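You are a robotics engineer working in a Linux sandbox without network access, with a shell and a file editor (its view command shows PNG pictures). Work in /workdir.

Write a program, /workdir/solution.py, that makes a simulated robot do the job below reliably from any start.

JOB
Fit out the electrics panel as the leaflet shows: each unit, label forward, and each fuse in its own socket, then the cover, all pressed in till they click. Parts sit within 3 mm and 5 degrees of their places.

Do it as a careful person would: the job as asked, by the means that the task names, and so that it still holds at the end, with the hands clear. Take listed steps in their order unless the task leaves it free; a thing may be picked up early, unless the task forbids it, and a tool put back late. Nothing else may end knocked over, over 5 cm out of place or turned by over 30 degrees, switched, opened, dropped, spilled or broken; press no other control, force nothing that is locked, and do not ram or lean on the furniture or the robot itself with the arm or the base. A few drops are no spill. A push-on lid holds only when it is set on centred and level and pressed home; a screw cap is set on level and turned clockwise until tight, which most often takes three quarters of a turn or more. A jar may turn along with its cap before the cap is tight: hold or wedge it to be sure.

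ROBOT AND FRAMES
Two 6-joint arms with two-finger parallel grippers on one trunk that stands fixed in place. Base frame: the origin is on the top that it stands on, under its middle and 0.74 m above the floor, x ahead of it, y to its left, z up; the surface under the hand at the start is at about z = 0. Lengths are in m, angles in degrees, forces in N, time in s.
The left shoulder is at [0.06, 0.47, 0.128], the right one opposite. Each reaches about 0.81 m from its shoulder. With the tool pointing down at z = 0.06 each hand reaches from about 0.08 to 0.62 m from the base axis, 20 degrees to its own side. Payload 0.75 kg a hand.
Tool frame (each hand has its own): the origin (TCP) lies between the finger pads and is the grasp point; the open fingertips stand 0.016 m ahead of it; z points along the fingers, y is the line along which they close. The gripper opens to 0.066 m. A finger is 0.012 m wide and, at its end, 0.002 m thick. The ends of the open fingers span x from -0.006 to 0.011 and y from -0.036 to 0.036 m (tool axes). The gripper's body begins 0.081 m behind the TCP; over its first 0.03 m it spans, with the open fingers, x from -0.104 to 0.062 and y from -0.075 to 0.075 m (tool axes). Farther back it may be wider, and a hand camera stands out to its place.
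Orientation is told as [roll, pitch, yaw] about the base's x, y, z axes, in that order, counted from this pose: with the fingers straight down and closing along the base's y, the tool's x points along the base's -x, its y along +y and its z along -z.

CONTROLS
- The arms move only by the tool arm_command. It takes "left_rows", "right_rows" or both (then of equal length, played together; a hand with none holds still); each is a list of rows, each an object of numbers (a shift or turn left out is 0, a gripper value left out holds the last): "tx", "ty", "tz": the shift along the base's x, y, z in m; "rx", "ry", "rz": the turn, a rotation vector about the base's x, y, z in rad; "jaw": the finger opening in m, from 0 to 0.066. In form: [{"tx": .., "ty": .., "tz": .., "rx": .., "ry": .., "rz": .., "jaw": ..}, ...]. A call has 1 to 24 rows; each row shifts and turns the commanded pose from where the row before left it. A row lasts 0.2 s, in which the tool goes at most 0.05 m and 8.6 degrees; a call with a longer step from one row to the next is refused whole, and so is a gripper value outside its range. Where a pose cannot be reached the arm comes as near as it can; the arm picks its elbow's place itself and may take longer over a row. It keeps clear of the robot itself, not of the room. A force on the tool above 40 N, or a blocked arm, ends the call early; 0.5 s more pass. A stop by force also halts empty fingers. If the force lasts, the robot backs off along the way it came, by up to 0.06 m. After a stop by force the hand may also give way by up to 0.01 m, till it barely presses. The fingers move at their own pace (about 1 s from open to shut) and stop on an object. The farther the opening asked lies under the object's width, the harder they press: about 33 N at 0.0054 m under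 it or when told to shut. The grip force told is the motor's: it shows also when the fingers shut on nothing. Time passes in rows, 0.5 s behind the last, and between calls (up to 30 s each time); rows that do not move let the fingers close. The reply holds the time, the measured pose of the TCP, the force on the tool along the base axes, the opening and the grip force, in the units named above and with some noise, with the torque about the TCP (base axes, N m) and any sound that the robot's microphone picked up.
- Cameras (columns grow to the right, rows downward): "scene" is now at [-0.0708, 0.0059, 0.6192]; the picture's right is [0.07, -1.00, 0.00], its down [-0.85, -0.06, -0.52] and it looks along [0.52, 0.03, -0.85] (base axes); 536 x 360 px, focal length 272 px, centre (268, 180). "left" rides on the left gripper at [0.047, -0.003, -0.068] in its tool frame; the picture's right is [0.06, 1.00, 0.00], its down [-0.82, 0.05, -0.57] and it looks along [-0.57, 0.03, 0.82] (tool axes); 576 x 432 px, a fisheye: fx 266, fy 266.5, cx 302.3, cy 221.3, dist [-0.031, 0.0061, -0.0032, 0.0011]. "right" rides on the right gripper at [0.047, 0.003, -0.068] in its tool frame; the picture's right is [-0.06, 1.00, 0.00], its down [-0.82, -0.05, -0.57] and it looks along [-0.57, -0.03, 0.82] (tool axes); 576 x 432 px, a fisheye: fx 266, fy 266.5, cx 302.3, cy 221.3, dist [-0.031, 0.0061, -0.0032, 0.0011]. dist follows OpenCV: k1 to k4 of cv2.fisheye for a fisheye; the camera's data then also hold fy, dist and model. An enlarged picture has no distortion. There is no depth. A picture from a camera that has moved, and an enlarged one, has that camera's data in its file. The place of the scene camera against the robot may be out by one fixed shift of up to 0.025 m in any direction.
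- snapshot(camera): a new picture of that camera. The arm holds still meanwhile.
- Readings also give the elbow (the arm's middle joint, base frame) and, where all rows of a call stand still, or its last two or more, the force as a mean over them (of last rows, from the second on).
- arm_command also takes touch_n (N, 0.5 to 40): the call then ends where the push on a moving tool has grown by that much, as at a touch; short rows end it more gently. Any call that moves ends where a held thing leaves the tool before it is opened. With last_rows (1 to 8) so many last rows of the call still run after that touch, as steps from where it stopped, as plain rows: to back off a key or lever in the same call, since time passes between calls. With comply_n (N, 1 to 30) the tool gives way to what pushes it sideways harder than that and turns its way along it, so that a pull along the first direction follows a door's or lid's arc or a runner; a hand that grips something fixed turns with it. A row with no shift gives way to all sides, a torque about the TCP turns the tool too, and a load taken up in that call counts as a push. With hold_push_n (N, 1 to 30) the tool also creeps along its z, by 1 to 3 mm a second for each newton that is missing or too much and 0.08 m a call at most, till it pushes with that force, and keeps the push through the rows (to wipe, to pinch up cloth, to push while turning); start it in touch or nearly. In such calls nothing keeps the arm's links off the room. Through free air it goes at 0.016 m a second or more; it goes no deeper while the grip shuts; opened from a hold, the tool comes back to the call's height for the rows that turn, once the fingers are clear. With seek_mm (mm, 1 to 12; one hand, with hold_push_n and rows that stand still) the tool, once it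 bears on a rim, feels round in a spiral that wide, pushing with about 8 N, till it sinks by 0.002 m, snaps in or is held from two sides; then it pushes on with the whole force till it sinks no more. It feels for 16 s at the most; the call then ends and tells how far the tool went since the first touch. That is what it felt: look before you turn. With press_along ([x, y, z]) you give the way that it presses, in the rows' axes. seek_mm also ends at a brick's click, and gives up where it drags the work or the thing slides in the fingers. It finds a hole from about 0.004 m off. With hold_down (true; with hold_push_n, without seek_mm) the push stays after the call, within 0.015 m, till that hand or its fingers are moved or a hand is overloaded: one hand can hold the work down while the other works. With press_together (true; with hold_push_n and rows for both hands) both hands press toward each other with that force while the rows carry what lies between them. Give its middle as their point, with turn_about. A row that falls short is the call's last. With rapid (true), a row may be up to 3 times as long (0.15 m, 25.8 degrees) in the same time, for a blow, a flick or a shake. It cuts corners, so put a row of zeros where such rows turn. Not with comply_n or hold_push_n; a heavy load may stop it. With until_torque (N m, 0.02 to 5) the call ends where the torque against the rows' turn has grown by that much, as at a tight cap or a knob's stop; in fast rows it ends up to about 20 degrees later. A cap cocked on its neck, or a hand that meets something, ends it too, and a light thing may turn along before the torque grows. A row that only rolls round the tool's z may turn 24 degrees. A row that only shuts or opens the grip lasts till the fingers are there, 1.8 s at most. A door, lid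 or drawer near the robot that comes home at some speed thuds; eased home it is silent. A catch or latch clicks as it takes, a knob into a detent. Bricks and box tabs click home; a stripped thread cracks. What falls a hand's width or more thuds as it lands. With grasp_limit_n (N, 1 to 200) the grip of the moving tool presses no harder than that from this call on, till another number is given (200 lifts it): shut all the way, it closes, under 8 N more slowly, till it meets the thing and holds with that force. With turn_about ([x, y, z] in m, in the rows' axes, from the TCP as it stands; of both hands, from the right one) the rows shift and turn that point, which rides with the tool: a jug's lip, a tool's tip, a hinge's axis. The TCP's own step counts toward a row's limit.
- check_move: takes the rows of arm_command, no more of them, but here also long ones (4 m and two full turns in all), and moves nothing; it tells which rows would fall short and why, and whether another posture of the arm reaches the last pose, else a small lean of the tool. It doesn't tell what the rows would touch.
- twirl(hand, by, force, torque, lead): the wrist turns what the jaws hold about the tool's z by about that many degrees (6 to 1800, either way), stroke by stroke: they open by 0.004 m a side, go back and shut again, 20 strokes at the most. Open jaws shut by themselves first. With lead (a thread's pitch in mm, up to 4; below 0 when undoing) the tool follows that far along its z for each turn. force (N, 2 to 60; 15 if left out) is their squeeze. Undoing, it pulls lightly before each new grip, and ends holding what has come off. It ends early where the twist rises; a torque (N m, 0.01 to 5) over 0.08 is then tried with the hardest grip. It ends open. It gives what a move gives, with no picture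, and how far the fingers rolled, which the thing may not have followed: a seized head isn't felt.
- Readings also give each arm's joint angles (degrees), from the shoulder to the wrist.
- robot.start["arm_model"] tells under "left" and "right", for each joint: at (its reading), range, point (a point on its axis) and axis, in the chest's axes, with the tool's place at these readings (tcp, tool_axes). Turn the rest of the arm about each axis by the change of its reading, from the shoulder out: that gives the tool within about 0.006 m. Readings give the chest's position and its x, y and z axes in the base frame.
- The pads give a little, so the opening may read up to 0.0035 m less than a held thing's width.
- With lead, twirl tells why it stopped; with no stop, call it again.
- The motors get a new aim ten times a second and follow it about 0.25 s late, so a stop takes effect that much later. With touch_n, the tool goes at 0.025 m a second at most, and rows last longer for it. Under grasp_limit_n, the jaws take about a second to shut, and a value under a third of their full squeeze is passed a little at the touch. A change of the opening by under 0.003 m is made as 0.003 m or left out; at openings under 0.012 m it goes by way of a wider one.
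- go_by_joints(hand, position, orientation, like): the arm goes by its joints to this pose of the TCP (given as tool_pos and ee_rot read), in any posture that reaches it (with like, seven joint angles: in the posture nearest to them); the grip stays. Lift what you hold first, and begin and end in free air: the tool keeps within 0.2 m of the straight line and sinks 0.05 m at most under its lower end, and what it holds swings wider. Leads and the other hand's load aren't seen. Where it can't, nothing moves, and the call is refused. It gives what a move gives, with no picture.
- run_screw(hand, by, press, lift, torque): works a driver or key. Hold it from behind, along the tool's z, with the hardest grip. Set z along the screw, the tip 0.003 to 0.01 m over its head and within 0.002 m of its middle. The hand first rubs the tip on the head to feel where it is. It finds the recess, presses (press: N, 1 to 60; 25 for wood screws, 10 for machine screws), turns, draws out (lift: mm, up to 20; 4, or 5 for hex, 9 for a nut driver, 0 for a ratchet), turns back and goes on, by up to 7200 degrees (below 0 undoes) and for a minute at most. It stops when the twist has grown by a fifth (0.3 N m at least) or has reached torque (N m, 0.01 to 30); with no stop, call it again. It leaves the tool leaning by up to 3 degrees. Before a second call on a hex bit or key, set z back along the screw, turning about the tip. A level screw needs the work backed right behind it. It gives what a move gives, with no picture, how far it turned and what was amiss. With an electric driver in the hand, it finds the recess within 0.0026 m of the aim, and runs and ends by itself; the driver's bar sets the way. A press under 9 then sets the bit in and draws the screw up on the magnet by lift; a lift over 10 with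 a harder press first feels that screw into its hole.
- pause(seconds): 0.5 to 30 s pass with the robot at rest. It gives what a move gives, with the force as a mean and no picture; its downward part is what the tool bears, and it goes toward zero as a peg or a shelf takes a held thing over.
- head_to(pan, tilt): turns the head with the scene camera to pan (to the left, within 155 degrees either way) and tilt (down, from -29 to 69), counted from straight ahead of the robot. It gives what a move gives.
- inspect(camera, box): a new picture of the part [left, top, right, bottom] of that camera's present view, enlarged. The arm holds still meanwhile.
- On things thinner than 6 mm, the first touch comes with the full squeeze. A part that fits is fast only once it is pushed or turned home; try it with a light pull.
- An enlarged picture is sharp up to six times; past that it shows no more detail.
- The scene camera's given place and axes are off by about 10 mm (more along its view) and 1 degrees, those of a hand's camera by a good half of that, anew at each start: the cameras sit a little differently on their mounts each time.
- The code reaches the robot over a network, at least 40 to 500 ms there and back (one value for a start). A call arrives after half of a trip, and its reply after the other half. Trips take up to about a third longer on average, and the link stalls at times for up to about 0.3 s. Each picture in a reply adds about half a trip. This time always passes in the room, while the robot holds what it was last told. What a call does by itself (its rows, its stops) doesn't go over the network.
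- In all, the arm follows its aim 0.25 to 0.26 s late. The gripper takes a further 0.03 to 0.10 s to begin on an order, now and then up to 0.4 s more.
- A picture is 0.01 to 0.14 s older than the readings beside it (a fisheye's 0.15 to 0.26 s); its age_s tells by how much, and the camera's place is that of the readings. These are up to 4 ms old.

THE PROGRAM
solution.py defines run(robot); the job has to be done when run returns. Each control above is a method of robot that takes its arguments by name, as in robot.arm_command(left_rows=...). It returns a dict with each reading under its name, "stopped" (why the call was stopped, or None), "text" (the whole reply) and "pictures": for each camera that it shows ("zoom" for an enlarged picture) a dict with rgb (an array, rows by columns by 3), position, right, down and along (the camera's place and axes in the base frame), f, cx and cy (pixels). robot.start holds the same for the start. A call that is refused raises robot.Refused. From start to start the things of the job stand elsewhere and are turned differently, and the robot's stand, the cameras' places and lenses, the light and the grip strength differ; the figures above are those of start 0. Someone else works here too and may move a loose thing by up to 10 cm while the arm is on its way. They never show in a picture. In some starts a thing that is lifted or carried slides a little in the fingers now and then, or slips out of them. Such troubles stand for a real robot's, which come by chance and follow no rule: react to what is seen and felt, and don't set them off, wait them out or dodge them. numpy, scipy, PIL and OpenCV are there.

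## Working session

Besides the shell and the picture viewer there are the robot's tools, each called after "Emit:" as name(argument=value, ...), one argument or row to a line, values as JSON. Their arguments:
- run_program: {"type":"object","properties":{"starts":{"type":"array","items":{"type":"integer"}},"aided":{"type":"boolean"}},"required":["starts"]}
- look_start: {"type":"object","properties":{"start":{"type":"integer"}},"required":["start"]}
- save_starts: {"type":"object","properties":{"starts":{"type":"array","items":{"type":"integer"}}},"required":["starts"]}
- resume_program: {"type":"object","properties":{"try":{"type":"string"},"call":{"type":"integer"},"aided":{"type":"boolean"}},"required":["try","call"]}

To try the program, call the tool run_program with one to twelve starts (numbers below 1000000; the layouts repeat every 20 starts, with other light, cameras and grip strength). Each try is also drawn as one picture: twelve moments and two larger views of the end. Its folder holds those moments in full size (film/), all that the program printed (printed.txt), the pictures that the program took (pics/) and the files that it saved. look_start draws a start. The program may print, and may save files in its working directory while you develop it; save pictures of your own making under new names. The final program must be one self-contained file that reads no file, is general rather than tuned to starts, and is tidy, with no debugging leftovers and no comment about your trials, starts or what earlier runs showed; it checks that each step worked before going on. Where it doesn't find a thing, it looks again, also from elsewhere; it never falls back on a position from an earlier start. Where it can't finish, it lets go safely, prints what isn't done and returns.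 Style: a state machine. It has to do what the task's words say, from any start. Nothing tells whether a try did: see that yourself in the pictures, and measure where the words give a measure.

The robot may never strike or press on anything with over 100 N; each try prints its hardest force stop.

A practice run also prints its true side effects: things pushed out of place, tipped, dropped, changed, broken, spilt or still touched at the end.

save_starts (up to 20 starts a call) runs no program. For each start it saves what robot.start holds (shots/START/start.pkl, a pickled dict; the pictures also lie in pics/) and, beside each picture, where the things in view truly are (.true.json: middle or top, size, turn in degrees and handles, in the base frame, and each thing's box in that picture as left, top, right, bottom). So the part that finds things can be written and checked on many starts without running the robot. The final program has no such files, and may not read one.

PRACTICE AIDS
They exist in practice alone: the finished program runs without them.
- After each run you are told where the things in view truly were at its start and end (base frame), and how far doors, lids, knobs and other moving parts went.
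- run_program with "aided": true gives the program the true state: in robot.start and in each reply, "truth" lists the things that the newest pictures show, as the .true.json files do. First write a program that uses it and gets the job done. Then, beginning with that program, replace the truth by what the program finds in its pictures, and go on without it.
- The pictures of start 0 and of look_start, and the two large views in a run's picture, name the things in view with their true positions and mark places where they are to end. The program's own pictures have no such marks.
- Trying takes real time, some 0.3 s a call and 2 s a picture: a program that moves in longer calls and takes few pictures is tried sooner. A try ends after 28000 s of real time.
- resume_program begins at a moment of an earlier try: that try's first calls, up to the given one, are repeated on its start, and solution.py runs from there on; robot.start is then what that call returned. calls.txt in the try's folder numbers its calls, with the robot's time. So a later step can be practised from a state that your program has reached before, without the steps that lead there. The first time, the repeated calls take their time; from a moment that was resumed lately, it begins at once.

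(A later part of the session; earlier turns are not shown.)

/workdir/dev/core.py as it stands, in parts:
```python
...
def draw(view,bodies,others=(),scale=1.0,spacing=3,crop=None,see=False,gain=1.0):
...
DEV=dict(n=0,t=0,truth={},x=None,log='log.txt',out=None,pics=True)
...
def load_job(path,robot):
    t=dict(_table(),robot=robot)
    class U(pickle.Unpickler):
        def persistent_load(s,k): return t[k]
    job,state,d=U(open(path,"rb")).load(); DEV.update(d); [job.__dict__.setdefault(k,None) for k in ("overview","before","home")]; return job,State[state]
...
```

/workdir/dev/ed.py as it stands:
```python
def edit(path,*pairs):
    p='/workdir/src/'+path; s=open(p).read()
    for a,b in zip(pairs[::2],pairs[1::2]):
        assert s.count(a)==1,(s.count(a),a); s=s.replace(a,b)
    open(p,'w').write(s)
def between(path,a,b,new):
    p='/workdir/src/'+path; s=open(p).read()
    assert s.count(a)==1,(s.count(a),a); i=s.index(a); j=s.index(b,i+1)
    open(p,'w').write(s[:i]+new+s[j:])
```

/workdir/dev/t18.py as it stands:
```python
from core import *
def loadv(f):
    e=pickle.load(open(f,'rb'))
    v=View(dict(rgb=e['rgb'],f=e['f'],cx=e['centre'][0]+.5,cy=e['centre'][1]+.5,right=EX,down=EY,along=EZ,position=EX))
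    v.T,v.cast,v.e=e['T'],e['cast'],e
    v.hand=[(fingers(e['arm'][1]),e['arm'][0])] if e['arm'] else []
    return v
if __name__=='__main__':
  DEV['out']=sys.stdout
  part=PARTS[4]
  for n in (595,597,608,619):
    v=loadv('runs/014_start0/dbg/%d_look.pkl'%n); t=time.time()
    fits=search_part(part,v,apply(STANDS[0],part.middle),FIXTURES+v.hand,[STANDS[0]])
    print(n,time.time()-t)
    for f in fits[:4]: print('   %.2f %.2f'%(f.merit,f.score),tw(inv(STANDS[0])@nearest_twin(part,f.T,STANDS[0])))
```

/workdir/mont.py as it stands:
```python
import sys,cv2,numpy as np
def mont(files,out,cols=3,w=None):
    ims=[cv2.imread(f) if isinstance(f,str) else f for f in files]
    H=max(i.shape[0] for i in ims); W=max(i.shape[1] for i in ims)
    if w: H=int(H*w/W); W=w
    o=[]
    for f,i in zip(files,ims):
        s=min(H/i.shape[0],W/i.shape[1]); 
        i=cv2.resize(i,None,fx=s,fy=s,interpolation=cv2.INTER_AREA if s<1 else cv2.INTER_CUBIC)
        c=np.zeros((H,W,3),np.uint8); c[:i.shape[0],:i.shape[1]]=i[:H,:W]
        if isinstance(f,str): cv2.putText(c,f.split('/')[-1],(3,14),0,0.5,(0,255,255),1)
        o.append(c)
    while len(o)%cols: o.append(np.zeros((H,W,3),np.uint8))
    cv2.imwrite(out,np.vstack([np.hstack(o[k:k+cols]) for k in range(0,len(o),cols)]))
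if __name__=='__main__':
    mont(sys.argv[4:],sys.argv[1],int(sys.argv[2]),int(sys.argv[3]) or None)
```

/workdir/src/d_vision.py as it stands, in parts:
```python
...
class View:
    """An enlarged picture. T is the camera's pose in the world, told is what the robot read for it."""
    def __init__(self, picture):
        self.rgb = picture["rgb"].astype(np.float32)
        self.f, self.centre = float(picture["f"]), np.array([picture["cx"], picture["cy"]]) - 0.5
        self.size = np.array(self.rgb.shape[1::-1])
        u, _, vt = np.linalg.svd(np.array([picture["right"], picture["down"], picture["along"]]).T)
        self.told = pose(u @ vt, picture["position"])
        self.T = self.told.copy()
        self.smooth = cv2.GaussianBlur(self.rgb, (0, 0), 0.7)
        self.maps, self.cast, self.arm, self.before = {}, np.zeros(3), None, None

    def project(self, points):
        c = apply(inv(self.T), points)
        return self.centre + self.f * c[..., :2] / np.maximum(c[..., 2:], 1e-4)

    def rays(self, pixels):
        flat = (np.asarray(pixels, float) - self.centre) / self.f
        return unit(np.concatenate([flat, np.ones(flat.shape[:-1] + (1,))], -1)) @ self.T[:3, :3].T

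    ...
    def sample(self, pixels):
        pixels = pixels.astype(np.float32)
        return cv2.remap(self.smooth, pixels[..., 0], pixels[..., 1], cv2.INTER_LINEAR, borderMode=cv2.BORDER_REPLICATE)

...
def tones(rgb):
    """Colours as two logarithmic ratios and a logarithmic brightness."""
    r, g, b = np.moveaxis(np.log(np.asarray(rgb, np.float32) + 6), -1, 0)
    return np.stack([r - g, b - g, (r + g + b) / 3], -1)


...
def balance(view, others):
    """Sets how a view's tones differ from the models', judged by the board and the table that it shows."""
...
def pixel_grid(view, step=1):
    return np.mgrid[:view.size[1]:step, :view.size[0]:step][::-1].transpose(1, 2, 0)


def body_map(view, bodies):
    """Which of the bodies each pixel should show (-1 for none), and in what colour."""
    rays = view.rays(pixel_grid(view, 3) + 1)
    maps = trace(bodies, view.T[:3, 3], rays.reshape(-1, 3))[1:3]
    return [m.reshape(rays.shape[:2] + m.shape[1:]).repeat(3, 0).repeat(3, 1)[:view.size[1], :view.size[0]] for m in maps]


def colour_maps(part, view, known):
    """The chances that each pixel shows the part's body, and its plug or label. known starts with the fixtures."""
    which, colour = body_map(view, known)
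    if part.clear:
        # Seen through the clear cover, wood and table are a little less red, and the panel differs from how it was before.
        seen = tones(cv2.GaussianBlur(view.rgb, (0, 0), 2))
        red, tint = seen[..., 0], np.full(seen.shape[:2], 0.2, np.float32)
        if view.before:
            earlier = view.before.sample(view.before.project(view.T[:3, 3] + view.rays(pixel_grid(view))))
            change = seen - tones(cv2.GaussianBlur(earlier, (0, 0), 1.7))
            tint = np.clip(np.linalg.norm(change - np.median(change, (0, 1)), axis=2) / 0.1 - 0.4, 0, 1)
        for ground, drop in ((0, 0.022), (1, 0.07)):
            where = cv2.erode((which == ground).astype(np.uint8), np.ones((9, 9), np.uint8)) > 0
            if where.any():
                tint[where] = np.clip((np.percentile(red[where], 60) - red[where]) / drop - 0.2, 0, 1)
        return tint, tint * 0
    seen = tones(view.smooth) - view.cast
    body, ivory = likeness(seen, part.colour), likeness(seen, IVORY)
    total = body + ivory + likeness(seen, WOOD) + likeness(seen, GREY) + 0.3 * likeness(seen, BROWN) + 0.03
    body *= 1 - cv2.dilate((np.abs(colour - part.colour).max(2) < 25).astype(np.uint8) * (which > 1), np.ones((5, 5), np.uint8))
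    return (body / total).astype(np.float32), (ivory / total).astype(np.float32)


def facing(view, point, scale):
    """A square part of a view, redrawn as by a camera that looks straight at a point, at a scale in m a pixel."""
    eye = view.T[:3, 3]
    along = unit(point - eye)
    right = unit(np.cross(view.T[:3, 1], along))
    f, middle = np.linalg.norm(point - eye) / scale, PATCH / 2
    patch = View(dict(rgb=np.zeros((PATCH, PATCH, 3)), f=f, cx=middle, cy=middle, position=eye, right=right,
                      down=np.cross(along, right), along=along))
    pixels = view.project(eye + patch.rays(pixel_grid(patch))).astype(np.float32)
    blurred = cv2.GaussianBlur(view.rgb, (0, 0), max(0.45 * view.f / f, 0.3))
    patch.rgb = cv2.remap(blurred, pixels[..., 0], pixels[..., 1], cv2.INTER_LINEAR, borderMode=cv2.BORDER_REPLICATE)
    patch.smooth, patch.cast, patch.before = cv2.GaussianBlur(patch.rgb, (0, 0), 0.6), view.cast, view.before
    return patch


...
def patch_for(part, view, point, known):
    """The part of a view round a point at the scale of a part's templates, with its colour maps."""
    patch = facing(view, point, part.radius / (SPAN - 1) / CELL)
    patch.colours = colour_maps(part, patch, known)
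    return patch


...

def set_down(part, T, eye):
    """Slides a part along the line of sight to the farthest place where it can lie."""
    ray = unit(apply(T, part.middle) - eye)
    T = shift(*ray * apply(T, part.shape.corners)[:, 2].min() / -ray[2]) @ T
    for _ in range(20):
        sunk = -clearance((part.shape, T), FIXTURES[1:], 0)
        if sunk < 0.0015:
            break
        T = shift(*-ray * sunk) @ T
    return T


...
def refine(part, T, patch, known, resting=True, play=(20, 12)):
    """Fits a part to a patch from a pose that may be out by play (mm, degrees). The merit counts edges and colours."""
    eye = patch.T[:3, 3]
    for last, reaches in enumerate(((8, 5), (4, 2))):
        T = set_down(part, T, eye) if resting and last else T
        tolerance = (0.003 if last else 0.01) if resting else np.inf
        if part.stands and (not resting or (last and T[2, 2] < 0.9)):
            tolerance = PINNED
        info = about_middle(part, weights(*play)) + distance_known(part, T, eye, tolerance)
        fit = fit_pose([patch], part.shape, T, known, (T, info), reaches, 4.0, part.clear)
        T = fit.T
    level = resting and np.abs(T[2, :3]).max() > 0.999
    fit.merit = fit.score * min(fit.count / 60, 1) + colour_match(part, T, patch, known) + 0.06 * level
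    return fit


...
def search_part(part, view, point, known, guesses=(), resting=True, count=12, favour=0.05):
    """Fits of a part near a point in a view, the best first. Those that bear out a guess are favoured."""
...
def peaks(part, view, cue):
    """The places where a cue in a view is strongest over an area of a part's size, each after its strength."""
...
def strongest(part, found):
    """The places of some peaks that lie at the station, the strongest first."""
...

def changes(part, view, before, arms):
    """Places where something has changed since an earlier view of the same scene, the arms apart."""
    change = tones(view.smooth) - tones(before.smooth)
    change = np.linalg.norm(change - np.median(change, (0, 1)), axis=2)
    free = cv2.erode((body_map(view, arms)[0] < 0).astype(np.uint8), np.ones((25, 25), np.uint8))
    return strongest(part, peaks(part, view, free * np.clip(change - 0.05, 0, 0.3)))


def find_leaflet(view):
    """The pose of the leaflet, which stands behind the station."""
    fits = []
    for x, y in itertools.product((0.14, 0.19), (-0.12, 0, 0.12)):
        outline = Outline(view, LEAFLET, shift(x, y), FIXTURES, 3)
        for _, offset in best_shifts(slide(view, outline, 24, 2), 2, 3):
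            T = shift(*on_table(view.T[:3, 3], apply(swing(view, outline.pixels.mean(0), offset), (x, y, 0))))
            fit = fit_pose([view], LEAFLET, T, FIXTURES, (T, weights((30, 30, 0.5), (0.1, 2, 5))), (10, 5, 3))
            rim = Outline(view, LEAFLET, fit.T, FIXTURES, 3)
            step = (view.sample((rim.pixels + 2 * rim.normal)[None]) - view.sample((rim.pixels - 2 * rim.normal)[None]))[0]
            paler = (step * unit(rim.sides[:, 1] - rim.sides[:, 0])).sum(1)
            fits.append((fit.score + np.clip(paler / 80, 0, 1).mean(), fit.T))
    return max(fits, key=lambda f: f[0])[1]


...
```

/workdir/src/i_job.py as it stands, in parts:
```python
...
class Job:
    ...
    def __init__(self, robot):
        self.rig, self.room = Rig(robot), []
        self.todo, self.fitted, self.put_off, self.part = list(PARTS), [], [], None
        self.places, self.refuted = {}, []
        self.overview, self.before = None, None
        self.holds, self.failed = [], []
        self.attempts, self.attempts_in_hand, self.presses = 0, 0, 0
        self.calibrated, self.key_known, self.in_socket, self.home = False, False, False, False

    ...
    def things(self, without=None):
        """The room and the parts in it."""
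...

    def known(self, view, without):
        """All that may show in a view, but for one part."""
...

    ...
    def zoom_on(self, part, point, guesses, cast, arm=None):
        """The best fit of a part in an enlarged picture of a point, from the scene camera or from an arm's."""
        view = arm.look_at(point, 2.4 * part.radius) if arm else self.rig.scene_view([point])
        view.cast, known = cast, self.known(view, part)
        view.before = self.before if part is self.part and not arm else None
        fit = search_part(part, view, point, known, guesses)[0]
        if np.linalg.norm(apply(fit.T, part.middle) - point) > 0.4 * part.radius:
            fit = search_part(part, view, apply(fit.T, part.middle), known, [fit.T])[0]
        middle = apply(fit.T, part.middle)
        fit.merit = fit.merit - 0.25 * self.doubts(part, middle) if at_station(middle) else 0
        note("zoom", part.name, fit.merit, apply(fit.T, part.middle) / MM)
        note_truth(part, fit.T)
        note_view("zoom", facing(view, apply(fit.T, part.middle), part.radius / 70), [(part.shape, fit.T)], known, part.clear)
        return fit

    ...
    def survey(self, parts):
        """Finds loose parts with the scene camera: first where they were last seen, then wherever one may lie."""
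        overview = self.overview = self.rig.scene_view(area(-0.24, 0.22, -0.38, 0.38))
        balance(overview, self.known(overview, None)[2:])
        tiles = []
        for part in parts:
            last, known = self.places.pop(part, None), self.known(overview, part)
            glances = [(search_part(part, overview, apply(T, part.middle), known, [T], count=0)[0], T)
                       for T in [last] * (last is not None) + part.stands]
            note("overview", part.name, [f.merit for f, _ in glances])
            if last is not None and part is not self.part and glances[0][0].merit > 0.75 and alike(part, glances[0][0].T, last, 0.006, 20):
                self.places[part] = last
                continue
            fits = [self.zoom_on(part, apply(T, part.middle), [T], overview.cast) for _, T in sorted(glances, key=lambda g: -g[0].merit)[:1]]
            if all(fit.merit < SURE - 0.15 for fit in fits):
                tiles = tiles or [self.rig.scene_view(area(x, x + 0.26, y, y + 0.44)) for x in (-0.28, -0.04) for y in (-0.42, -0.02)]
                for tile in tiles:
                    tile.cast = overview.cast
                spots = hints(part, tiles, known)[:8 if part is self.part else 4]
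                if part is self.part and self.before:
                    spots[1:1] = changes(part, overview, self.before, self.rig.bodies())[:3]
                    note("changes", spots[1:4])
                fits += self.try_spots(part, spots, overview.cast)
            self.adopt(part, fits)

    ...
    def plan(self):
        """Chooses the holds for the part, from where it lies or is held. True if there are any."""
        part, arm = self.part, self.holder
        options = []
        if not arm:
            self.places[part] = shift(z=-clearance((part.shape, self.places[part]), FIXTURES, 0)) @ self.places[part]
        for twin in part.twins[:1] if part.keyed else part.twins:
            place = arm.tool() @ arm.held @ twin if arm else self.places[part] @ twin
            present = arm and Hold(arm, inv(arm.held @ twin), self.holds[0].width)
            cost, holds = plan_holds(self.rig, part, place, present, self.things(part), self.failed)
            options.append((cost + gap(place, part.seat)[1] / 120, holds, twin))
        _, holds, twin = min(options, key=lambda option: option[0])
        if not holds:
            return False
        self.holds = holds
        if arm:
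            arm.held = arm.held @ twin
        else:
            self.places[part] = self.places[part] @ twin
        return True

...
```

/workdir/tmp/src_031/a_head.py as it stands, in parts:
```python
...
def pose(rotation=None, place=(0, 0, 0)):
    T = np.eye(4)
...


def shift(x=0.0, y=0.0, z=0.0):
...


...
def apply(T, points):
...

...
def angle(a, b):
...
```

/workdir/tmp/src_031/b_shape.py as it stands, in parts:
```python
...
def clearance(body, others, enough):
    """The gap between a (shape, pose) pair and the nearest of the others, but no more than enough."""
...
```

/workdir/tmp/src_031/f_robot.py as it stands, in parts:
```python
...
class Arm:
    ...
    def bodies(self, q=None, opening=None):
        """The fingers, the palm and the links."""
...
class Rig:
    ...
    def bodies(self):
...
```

Emit:
resume_program(
  try="031_start301",
  call=477,
  aided=true,
)

```text
start 301: the program ran to its end; ended at 971 s after 50 calls; force stops 0; side effects: none; picture: runs/036_start301/film.png
truly, at the start (base frame, m): ignition unit middle [0.269, -0.164, 0.026], turned 40.0 degrees; voltage regulator middle [0.271, 0.228, 0.026], turned -6.0 degrees; starter relay middle [0.325, 0.268, 0.028], turned 20.0 degrees; flasher relay middle [0.135, -0.121, 0.029], turned -76.0 degrees; red fuse middle [0.164, -0.16, 0.029], turned -90.0 degrees; blue fuse middle [0.229, 0.165, 0.029], turned -90.0 degrees; yellow fuse middle [0.164, -0.205, 0.029], turned -90.0 degrees; fuse cover middle [0.133, -0.028, 0.026], turned 92.0 degrees; electrics panel middle [0.245, 0.0, 0.034], turned -90.0 degrees; electrics leaflet middle [0.514, -0.059, 0.133], turned -91.0 degrees; electrics board middle [0.244, 0.0, 0.014], turned -90.0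 degrees
truly, at the end (base frame, m): ignition unit middle [0.274, 0.062, 0.069], turned -90.0 degrees; voltage regulator middle [0.274, -0.014, 0.067], turned -90.0 degrees; starter relay middle [0.274, -0.074, 0.061], turned -90.0 degrees; flasher relay middle [0.218, 0.068, 0.063], turned -90.0 degrees; red fuse middle [0.223, -0.01, 0.055], turned -90.0 degrees; blue fuse middle [0.223, -0.036, 0.055], turned -90.0 degrees; yellow fuse middle [0.223, -0.062, 0.055], turned -90.0 degrees; fuse cover middle [0.222, -0.036, 0.057], turned 90.0 degrees
All parts are in.
```

```bash
cd /workdir; cut -c1-150 runs/035_start304/log.txt | grep -v "slid?\|creep\|push" | head -48; cd runs/035_start304; ls dbg/*.jpg | head -14 | tr '\n' ' '; python ../../mont.py /workdir/tmp/m.png 4 350 $(ls dbg/*.jpg | head -12)
```

```text
408 INJECT drop [-8.28 31 130]
410 ===== RECOVER fuse cover 773.90 real 0
410 ===== FIND fuse cover 773.90 real 0
412 overview fuse cover ()
416 changes ([-0.13 0.21 0.02] [0.03 0.06 0.02] [-0.01 -0.06 0.02])
417 zoom fuse cover 0.56 [-148 237 56]
417    truth  fuse cover est-true [-135 202 -28] tilt 108.9/91 yaw 97.6/-81 true-seat [8.50 71 27]
418 zoom fuse cover 0.54 [-148 221 53]
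418    truth  fuse cover est-true [-135 186 -31] tilt 73.2/91 yaw -84.0/-81 true-seat [8.50 71 27]
419 zoom fuse cover 0.79 [-30 64 85]
419    truth  fuse cover est-true [-16 29 0.53] tilt 132.6/91 yaw 85.5/-81 true-seat [8.50 71 27]
420 zoom fuse cover 0.95 [-65 -29 82]
420    truth  fuse cover est-true [-52 -64 -2.48] tilt 64.6/91 yaw -70.2/-81 true-seat [8.50 71 27]
421 zoom fuse cover 0.93 [29 -186 69]
421    truth  fuse cover est-true [43 -221 -15] tilt 110.7/91 yaw 14.5/-81 true-seat [8.50 71 27]
422 zoom fuse cover 0.85 [31 166 65]
422    truth  fuse cover est-true [44 131 -19] tilt 104.9/91 yaw 177.0/-81 true-seat [8.50 71 27]
423 zoom fuse cover 0.83 [-52 -234 69]
423    truth  fuse cover est-true [-39 -269 -15] tilt 118.2/91 yaw 79.0/-81 true-seat [8.50 71 27]
424 zoom fuse cover 0.97 [-38 228 67]
424    truth  fuse cover est-true [-24 193 -17] tilt 63.4/91 yaw -80.4/-81 true-seat [8.50 71 27]
425 zoom fuse cover 0.59 [-100 -160 64]
425    truth  fuse cover est-true [-86 -195 -20] tilt 110.9/91 yaw 93.5/-81 true-seat [8.50 71 27]
426 zoom fuse cover 0.52 [-100 -145 68]
426    truth  fuse cover est-true [-87 -180 -16] tilt 109.0/91 yaw 93.1/-81 true-seat [8.50 71 27]
427 zoom fuse cover 0.60 [-41 155 68]
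427    truth  fuse cover est-true [-27 120 -16] tilt 63.7/91 yaw -85.3/-81 true-seat [8.50 71 27]
427 ===== PICK fuse cover 778.50 real 46
427 plan fuse cover 3.18 26 0.02 0.63 [0.20 0.28] ((left [0.00 0.97 -0.26] [-1.00 0.00 0.00] [0.00 -9.00 12]) (right [0.00 -0.00 -1.00] [-1.00 0.00 0.
427 plan fuse cover 2.76 75 0.02 0.42 [0.20 0.28] ((left [0.00 -0.97 -0.26] [1.00 0.00 0.00] [0.00 9.00 12]) (right [0.00 0.26 -0.97] [1.00 0.00 0.00]
429 look left 0.55 0.43 [-4.65 -7.60 2.93 -6.48 -2.62 -0.19]
429    truth  fuse cover est-true [-18 190 -19] tilt 58.4/91 yaw 97.1/-81 true-seat [8.50 71 27]
429 plan fuse cover 2.89 111 0.15 0.42 [0.20 0.28] ((left [0.00 -0.97 -0.26] [1.00 0.00 0.00] [0.00 9.00 12]) (right [0.00 0.26 -0.97] [1.00 0.00 0.00
429 plan fuse cover 3.32 25 0.15 0.63 [0.20 0.28] ((left [0.00 0.97 -0.26] [-1.00 0.00 0.00] [0.00 -9.00 12]) (right [0.00 -0.00 -1.00] [-1.00 0.00 0.
431 look left 0.52 0.41 [-1.52 2.86 -6.47 -2.89 4.71 0.29]
431    truth  fuse cover est-true [-26 189 -17] tilt 53.9/91 yaw 101.3/-81 true-seat [8.50 71 27]
431 TROUBLE the fuse cover isn't where it seemed to be
431 ===== RECOVER fuse cover 820.30 real 61
431 ===== FIND fuse cover 820.30 real 61
433 overview fuse cover ()
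437 changes ([-0.13 0.21 0.02] [0.03 0.06 0.02] [0.00 -0.06 0.02])
438 zoom fuse cover 0.48 [-141 256 33]
438    truth  fuse cover est-true [-127 221 -51] tilt 109.2/91 yaw 160.4/-81 true-seat [8.50 71 27]
439 zoom fuse cover 0.57 [-145 215 51]
439    truth  fuse cover est-true [-132 180 -33] tilt 70.0/91 yaw -81.0/-81 true-seat [8.50 71 27]
440 zoom fuse cover 0.81 [-30 63 84]
440    truth  fuse cover est-true [-16 28 0.18] tilt 132.5/91 yaw 86.4/-81 true-seat [8.50 71 27]
441 zoom fuse cover 0.91 [-61 -39 75]
dbg/417_zoom.jpg dbg/418_zoom.jpg dbg/419_zoom.jpg dbg/420_zoom.jpg dbg/421_zoom.jpg dbg/422_zoom.jpg dbg/423_zoom.jpg dbg/424_zoom.jpg dbg/425_zoom.jpg dbg/426_zoom.jpg dbg/427_zoom.jpg dbg/429_look.jpg dbg/431_look.jpg dbg/438_zoom.jpg 
```

View /workdir/tmp/m.png

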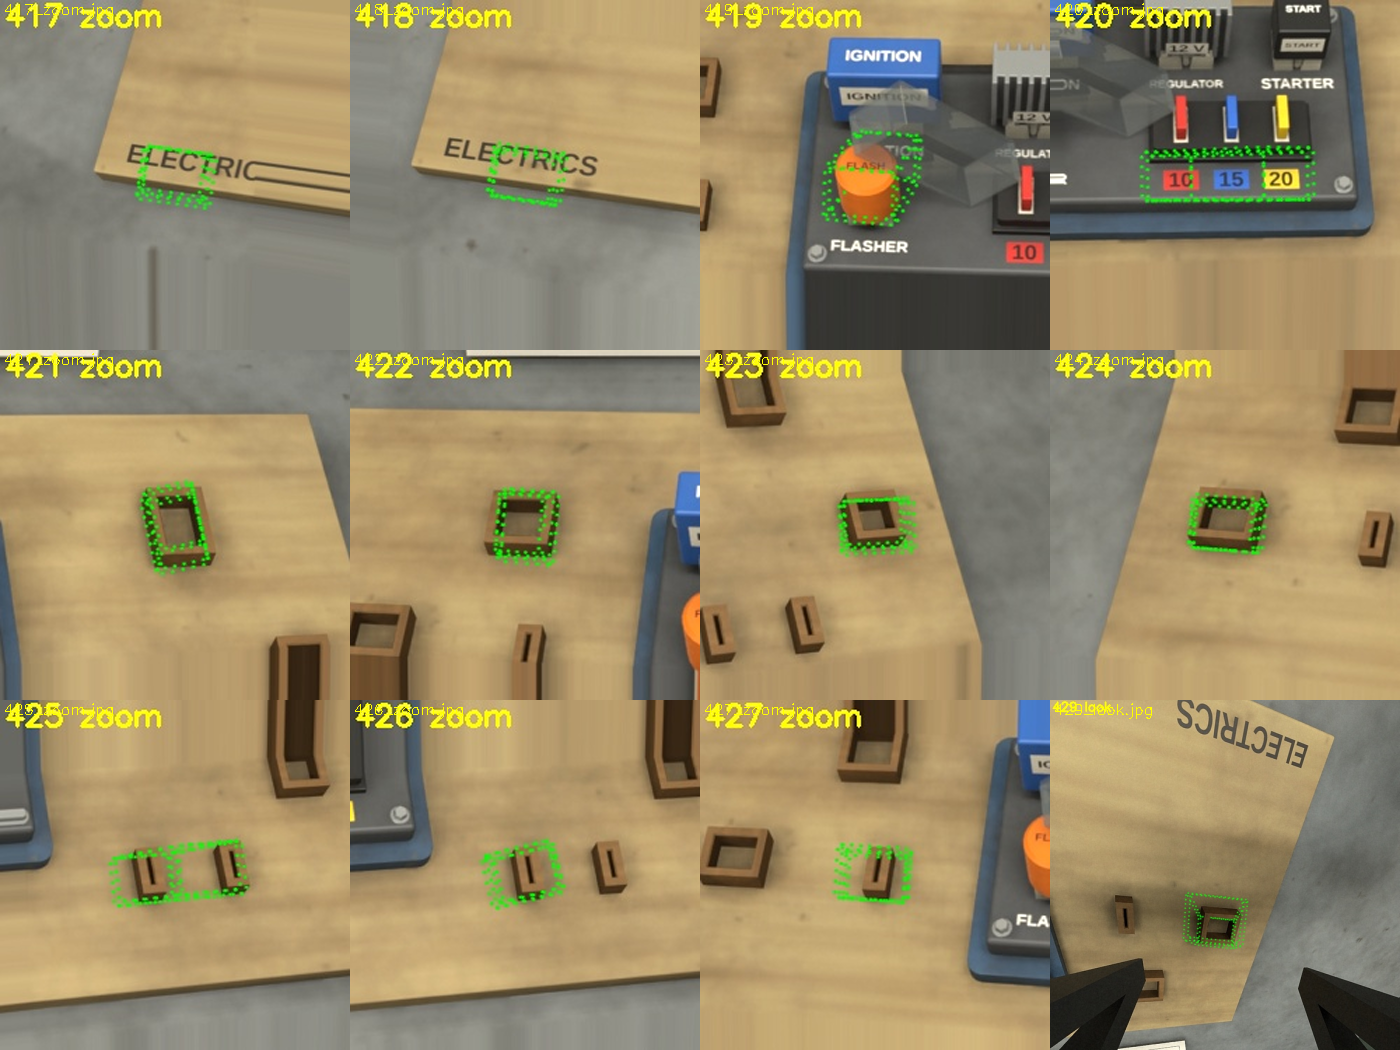

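```bash
cd /workdir/dev; python - <<'E'
from ed import *
edit('d_vision.py',
'self.arm, self.before = {}, np.zeros(3), None, None','self.arm, self.change = {}, np.zeros(3), None, None',
'''        # Seen through the clear cover, wood and table are a little less red, and the panel differs from how it was before.
        seen = tones(cv2.GaussianBlur(view.rgb, (0, 0), 2))
        red, tint = seen[..., 0], np.full(seen.shape[:2], 0.2, np.float32)
        if view.before:
            earlier = view.before.sample(view.before.project(view.T[:3, 3] + view.rays(pixel_grid(view))))
            change = seen - tones(cv2.GaussianBlur(earlier, (0, 0), 1.7))
            tint = np.clip(np.linalg.norm(change - np.median(change, (0, 1)), axis=2) / 0.1 - 0.4, 0, 1)
''','''        # Seen through the clear cover, wood and table are a little less red. Other things merely look changed.
        red = tones(cv2.GaussianBlur(view.rgb, (0, 0), 2))[..., 0]
        tint = np.full(red.shape, 0.2, np.float32)
        if view.change:
            tint = np.clip(view.change.sample(view.change.project(view.T[:3, 3] + view.rays(pixel_grid(view)))) / 0.1 - 0.5, 0, 1)
''',
'patch.cast, patch.before = cv2.GaussianBlur(patch.rgb, (0, 0), 0.6), view.cast, view.before','patch.cast, patch.change = cv2.GaussianBlur(patch.rgb, (0, 0), 0.6), view.cast, view.change',
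'''def set_down(part, T, eye):
    """Slides a part along the line of sight to the farthest place where it can lie."""
''','''def firm(bodies):
    """Those of some bodies that are fixed in place: the station and the parts in their seats."""
    return [(shape, T) for shape, T in bodies if any(np.array_equal(T, P) for P in [HERE] + [part.seat for part in PARTS])]


def set_down(part, T, eye, supports):
    """Slides a part along the line of sight to the farthest place where it can lie."""
''',
'-clearance((part.shape, T), FIXTURES[1:], 0)','-clearance((part.shape, T), supports, 0)',
'set_down(part, T, eye) if resting','set_down(part, T, eye, firm(known[1:])) if resting')
between('d_vision.py','def changes(','def find_leaflet','''def difference(view, before, arms):
    """A view whose picture tells how much the scene has changed since an earlier view of the same kind, the arms apart."""
    change = tones(view.smooth) - tones(before.smooth)
    free = cv2.erode((body_map(view, arms)[0] < 0).astype(np.uint8), np.ones((25, 25), np.uint8))
    view = copy.copy(view)
    view.smooth = free * np.linalg.norm(change - np.median(change, (0, 1)), axis=2)
    return view


def changes(part, change):
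    """The places where a difference is greatest."""
    return strongest(part, peaks(part, change, np.clip(change.smooth - 0.05, 0, 0.3)))


''')
edit('i_job.py',
'self.overview, self.before = None, None','self.overview, self.before, self.change = None, None, None',
'view.before = self.before if part is self.part and not arm else None','view.change = self.change if part is self.part and not arm else None',
'''        balance(overview, self.known(overview, None)[2:])
''','''        balance(overview, self.known(overview, None)[2:])
        self.change = self.before and difference(overview, self.before, self.rig.bodies())
''',
'''                if part is self.part and self.before:
                    spots[1:1] = changes(part, overview, self.before, self.rig.bodies())[:3]
''','''                if part is self.part and self.change:
                    spots[1:1] = changes(part, self.change)[:3]
''',
'-clearance((part.shape, self.places[part]), FIXTURES, 0)','-clearance((part.shape, self.places[part]), firm(self.things(part)), 0)')
E
cd /workdir; grep -n "set_down\|changes(" dev/t*.py | head; ls runs/035_start304/pics | head -12; cat runs/035_start304/pics/$(ls runs/035_start304/pics | grep json | sed -n 5p); ls runs/035_start304/ckpt | head -3;  cut -c1-150 runs/036_start301/log.txt | grep -v "slid?\|creep\|push" | head -24
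```

```text
457_zoom.json
457_zoom.png
462_zoom.json
462_zoom.png
463_zoom.json
463_zoom.png
464_zoom.json
464_zoom.png
465_zoom.json
465_zoom.png
466_zoom.json
466_zoom.png
{"position": [-0.0574, -0.0, 0.6332], "right": [0.0, -1.0, 0.0], "down": [-0.7674, 0.0, -0.6411], "along": [0.6411, 0.0, -0.7674], "f": 775.3, "cx": 10.4, "cy": 99.2, "age_s": 0.077}410.pkl
427.pkl
431.pkl
478 INJECT drop [-18 -60 129]
480 ===== RECOVER fuse cover 899.80 real 0
480 ===== FIND fuse cover 899.80 real 0
482 overview fuse cover ()
486 changes ([-0.11 -0.03 0.02] [-0.11 -0.10 0.02] [0.01 0.07 0.02])
487 zoom fuse cover 1.41 [-103 -106 28]
487    truth  fuse cover est-true [-0.49 -0.02 1.89] tilt 0.7/0 yaw 40.3/130 true-seat [-81 -70 -31]
487 ===== PICK fuse cover 905.10 real 10
487 plan fuse cover 0.41 16 -0.30 0.63 [0.08] ((right [0.00 -0.00 -1.00] [-1.00 0.00 0.00] [0.00 0.00 18]))
487 plan fuse cover 0.41 15 -0.30 0.63 [0.08] ((right [0.00 -0.00 -1.00] [-1.00 0.00 0.00] [0.00 0.00 18]))
489 look right 1.61 0.76 [-0.03 -0.53 -2.05 0.30 -0.47 -0.12]
489    truth  fuse cover est-true [-0.18 -0.55 -0.16] tilt 1.1/0 yaw 40.2/130 true-seat [-81 -70 -31]
491 look right 1.52 0.70 [-0.31 -0.03 -0.03 0.11 1.19 0.25]
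491    truth  fuse cover est-true [-0.19 -0.63 -0.20] tilt 0.1/0 yaw 40.4/130 true-seat [-81 -70 -31]
500 grasp right 32.60 33.00 [0.14 -0.03 0.07 1.33 0.16 -0.27]
501 ===== INSPECT fuse cover 935.00 real 31
502 hold right 0.59 1.20 765.50 32.60 [0.69 0.07 -0.21 0.23 0.13 0.21]
502    truth  fuse cover est-true [0.48 -0.61 -0.33] tilt 0.3/0 yaw 40.2/130 true-seat [-81 -70 16]
502 plan fuse cover 0.29 1 0.00 0.29 [0.00] ((right [0.02 -0.00 -1.00] [-1.00 -0.01 -0.02] [0.03 0.54 17]))
502 plan fuse cover 1.44 1 0.00 1.44 [0.00] ((right [-0.02 0.00 -1.00] [1.00 0.01 -0.02] [-0.03 -0.54 17]))
502 ===== INSERT fuse cover 935.00 real 34
504 hold right 0.61 0.61 751.60 32.60 [-0.35 0.01 0.04 0.10 0.40 -0.02]
504    truth  fuse cover est-true [0.29 -0.67 -0.18] tilt 0.5/0 yaw 0.2/90 true-seat [-0.50 0.00 37]
505 seat 0.77 412.00 [-0.25 -0.48 -0.73 -0.10 -0.09 -0.02]
```

```bash
cd /workdir; export OMP_NUM_THREADS=1 OPENBLAS_NUM_THREADS=1; cat > dev/t50.py <<'E'
from t18 import *
import io
DEV['out']=io.StringIO(); View.change=None
part=PARTS[7]; ims=[]
for d,ck,ns in (('035_start304',427,(419,420,421,424,440,441)),('033_start302',558,(558,))):
    job,_=load_job('runs/%s/ckpt/%d.pkl'%(d,ck),None); job.places.pop(part,None)
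    ch=difference(job.overview,job.before,job.rig.bodies())
    for n in ns:
        v=loadv('runs/%s/dbg/%d_zoom.pkl'%(d,n)); v.change=ch; known=job.known(v,part)
        t=v.e['truth']['fuse cover']; c=np.array(t['centre'])-(v.e['x'],0,0)
        p=c if n in(419,440,558) else apply(v.e['poses'][0],part.middle)
        eye=v.T[:3,3]; p=eye+(p-eye)*(eye[2]-0.02)/(eye[2]-p[2])
        fits=search_part(part,v,p,known)
        print(n,[('%.2f %.2f'%(f.merit,f.score),(apply(f.T,part.middle)-c)/MM,round(angle(f.T[:3,2],EZ))) for f in fits[:2]],t['tilt'])
        patch=patch_for(part,v,p,known)
        cv2.imwrite('tmp/c%d.png'%n,np.vstack([draw(patch,[(part.shape,fits[0].T)],known,see=True,spacing=5),np.dstack([patch.colours[0]*255]*3).astype(np.uint8)])); ims.append('tmp/c%d.png'%n)
os.system('python mont.py tmp/m.png 7 220 '+' '.join(ims))
E
python dev/t50.py
```

```text
419 [('0.83 0.36', array([-7.85, 19.59, 33.44]), 89), ('0.82 0.34', array([-6.67, 11.69, 32.99]), 70)] 91
420 [('0.64 0.61', array([-50.61, -57.37,  -3.2 ]), 117), ('0.59 0.52', array([-46.7 , -76.37, -10.8 ]), 117)] 91
421 [('0.35 0.35', array([  56.01, -207.28,  -26.54]), 85), ('0.32 0.31', array([  69.05, -258.55,  -36.54]), 124)] 91
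424 [('0.41 0.39', array([-21.32, 188.33, -14.7 ]), 75), ('0.39 0.38', array([-16.48, 209.72, -17.64]), 118)] 91
440 [('0.80 0.32', array([-5.7 , 11.74, 30.47]), 68), ('0.71 0.41', array([ 4.84, -5.87,  4.91]), 118)] 91
441 [('0.53 0.51', array([-53.67, -68.52,  -4.39]), 117), ('0.51 0.48', array([-53.15, -58.37,  -3.91]), 69)] 91
558 [('0.99 0.57', array([-6.9 , -3.37, 23.59]), 119), ('0.97 0.58', array([-6.9 ,  2.96, 25.8 ]), 123)] 9
```

View /workdir/tmp/m.png

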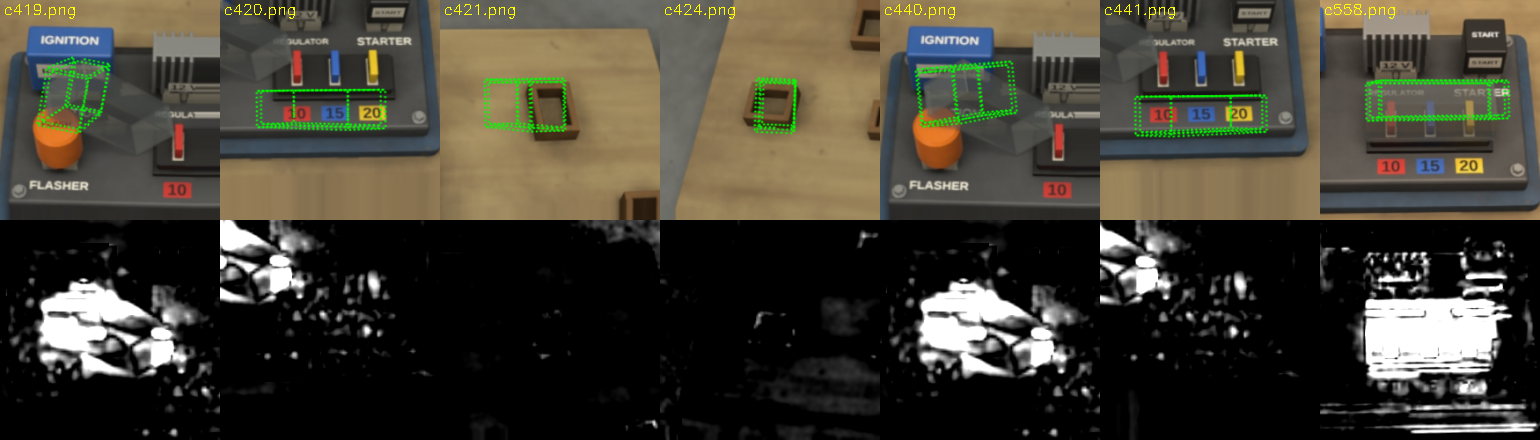

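```bash
cd /workdir/dev; export OMP_NUM_THREADS=1 OPENBLAS_NUM_THREADS=1; python - <<'E'
from ed import *
edit('d_vision.py',
'''    """Those of some bodies that are fixed in place: the station and the parts in their seats."""
    return [(shape, T) for shape, T in bodies if any(np.array_equal(T, P) for P in [HERE] + [part.seat for part in PARTS])]
''','''    """Those of some bodies that a part may lie on: the station and the units in their seats."""
    seats = [HERE] + [part.seat for part in PARTS if part.keyed]
    return [(shape, T) for shape, T in bodies if any(np.array_equal(T, seat) for seat in seats)]
''')
E
cd ..; python dev/t50.py; cat >> dev/t50.py <<'E'
job,_=load_job('runs/035_start304/ckpt/427.pkl',None); job.places.pop(part,None); ch=difference(job.overview,job.before,job.rig.bodies())
v=loadv('runs/035_start304/dbg/419_zoom.pkl'); v.change=ch; known=job.known(v,part); t=v.e['truth']['fuse cover']; c=np.array(t['centre'])-(v.e['x'],0,0)
patch=patch_for(part,v,c,known); F=[]
for R in Rotation.random(150,1).as_matrix():
    T=pose(R,c)@shift(*-part.middle); f=refine(part,T,patch,known,False); F.append(f)
F.sort(key=lambda f:-f.merit); ims=[]
for k,f in enumerate(F[:6]):
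    g=refine(part,f.T,patch,known)
    print('%.2f %.2f'%(f.merit,f.score),(apply(f.T,part.middle)-c)/MM,round(angle(f.T[:3,2],EZ)),'resting %.2f'%g.merit,(apply(g.T,part.middle)-c)/MM)
    cv2.imwrite('tmp/d%d.png'%k,draw(patch,[(part.shape,f.T)],known,see=True,spacing=5,gain=1.5)); ims.append('tmp/d%d.png'%k)
os.system('python mont.py tmp/m.png 6 250 '+' '.join(ims))
E
python dev/t50.py | tail -6
```

```text
419 [('0.83 0.36', array([-7.85, 19.59, 33.44]), 89), ('0.82 0.34', array([-6.67, 11.69, 32.99]), 70)] 91
420 [('0.64 0.61', array([-50.61, -57.37,  -3.2 ]), 117), ('0.59 0.52', array([-46.7 , -76.37, -10.8 ]), 117)] 91
421 [('0.35 0.35', array([  56.01, -207.28,  -26.54]), 85), ('0.32 0.31', array([  69.05, -258.55,  -36.54]), 124)] 91
424 [('0.41 0.39', array([-21.32, 188.33, -14.7 ]), 75), ('0.39 0.38', array([-16.48, 209.72, -17.64]), 118)] 91
440 [('0.80 0.32', array([-5.7 , 11.74, 30.47]), 68), ('0.71 0.41', array([ 4.84, -5.87,  4.91]), 118)] 91
441 [('0.53 0.51', array([-53.67, -68.52,  -4.39]), 117), ('0.51 0.48', array([-53.15, -58.37,  -3.91]), 69)] 91
558 [('0.97 0.57', array([-3.43, -3.52, 17.71]), 119), ('0.97 0.58', array([-9.87,  0.75, 30.68]), 122)] 9
0.73 0.38 [-26.16  -4.14  43.66] 46 resting 0.58 [-0.01 -2.68 -2.47]
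0.70 0.38 [ 0.29 -0.36  0.1 ] 107 resting 0.72 [-4.   -0.53  6.95]
0.68 0.33 [-12.27  -2.69  20.94] 124 resting 0.65 [-3.5  -2.88  5.07]
0.68 0.37 [-17.26  -2.26  27.3 ] 89 resting 0.58 [-3.71 -1.39  3.76]
0.67 0.37 [ 7.04  1.38 -9.9 ] 107 resting 0.70 [-2.69  0.67  6.21]
0.65 0.32 [-1.48 -0.02  3.98] 123 resting 0.67 [-9.46 -0.39 16.96]
```

View /workdir/tmp/m.png

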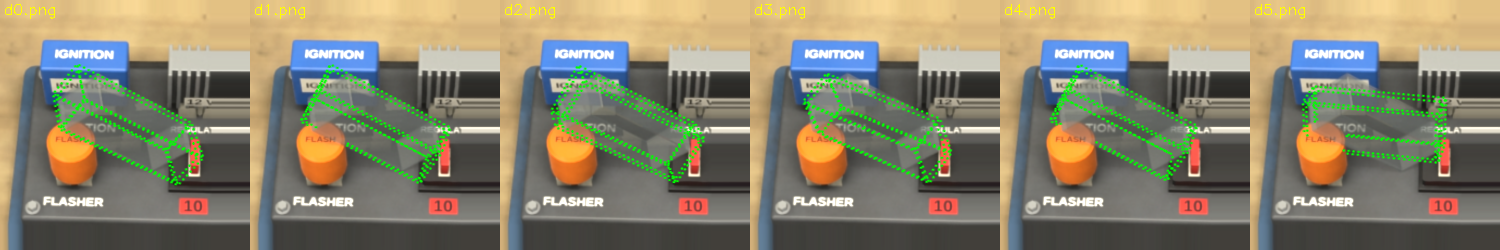

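```bash
cd /workdir; ls; cat tmp/cfg.py; wc -l src/*.py; ls runs | tail -15
```

```text
__pycache__
dev
mont.py
pics
runs
shots
solution.py
src
start0
tmp
resume='031_start%s/ckpt/%d.pkl'%(os.getcwd()[-3:],{'300':443,'301':477,'303':469,'304':407,'305':429,'306':452}[os.getcwd()[-3:]])
def edit(job,state):
    View.before=None
    job.room.insert(len(FIXTURES),WALL)
    rs=np.random.default_rng(int(os.getcwd()[-3:])+0)
    arm=job.holder
    T=shift(*rs.uniform((-.02,-.05,0.02),(.04,.08,.06)))@job.part.seat@shift(z=0.05)@turn(EZ,rs.uniform(-40,40))@turn(EX,rs.uniform(-15,15))
    job.travel(arm,arm.posture(T@inv(arm.held)))
    note('INJECT drop',T[:3,3]/MM)
    arm.set_jaw(arm.opening+0.012); arm.set_jaw(0); arm.forget_aim()
    return State.RECOVER
   105 src/a_head.py
   117 src/b_shape.py
    80 src/c_models.py
    69 src/c_parts.py
   691 src/d_vision.py
    75 src/e_kinematics.py
   303 src/f_robot.py
    52 src/g_paths.py
   220 src/h_holds.py
   578 src/i_job.py
  2290 total
030_start2
030_start4
030_start8
031_start300
031_start301
031_start302
031_start303
031_start304
031_start305
031_start306
032_start302
033_start302
034_start300
035_start304
036_start301
```

```bash
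cd /workdir; cat dev/devsol.py; cat dev/build.py; cat dev/rep.sh
```

```text
import sys; sys.path.insert(0,'/workdir/dev')
import core
def run(robot):
    try:
        cfg={}; core.robot_start=robot.start; exec(open('/workdir/tmp/cfg.py').read(),vars(core),cfg)
        if cfg.get('resume'): job,state=core.load_job('/workdir/runs/'+cfg['resume'],robot)
        else: job,state=core.Job(robot),core.State.SET_UP
        if 'edit' in cfg: state=cfg['edit'](job,state) or state
        job.run(state)
    except Exception:
        import traceback; core.note(traceback.format_exc()); print(traceback.format_exc()[-600:])
"""Concatenates src/*.py into the final program, without the lines that only log."""
import ast,glob,re,sys
text=''.join(open(f).read() for f in sorted(glob.glob('/workdir/src/*.py')))
tree=ast.parse(text); drop=set()
for n in ast.walk(tree):
    if isinstance(n,ast.Expr) and isinstance(n.value,ast.Call) and getattr(n.value.func,'id','').startswith('note'):
        drop|=set(range(n.lineno,n.end_lineno+1))
out='\n'.join(l for k,l in enumerate(text.split('\n'),1) if k not in drop)
out=re.sub(r'\n{4,}','\n\n\n',out)
ast.parse(out); assert not re.search(r'\bnote',out)
names={n.id for n in ast.walk(ast.parse(out)) if isinstance(n,ast.Name) and isinstance(n.ctx,ast.Load)}|{n.attr for n in ast.walk(ast.parse(out)) if isinstance(n,ast.Attribute) and isinstance(n.ctx,ast.Load)}
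for n in ast.walk(ast.parse(out)):
    if isinstance(n,(ast.FunctionDef,ast.ClassDef)) and n.name not in names and not n.name.startswith('__'): print('unused def',n.name,end='; ')
    if isinstance(n,ast.Name) and isinstance(n.ctx,ast.Store) and n.id not in names and n.id!='_': print('unused name',n.id,end='; ')
    if isinstance(n,ast.Attribute) and isinstance(n.ctx,ast.Store) and n.attr not in names: print('unused attr',n.attr,end='; ')
    if isinstance(n,ast.alias) and (n.asname or n.name) not in names: print('unused import',n.name,end='; ')
open(sys.argv[1],'w').write(out); print(len(out.split('\n')),'lines')
#!/bin/bash
# short report of runs: troubles, odd texts, presses, searches
for d in runs/$1_start*; do
  echo "## $d: $(tail -1 $d/printed.txt | cut -c1-150) | $(grep '=====' $d/log.txt | tail -1 | cut -c1-70)"
  grep -E "TROUBLE|Traceback|Error|===== (PRESS|SEARCH|PUT_DOWN)|INJECT|heard: (pop|thud)|touched|in\? False" $d/log.txt | cut -c1-${2:-140} | head -${3:-14}
done
```

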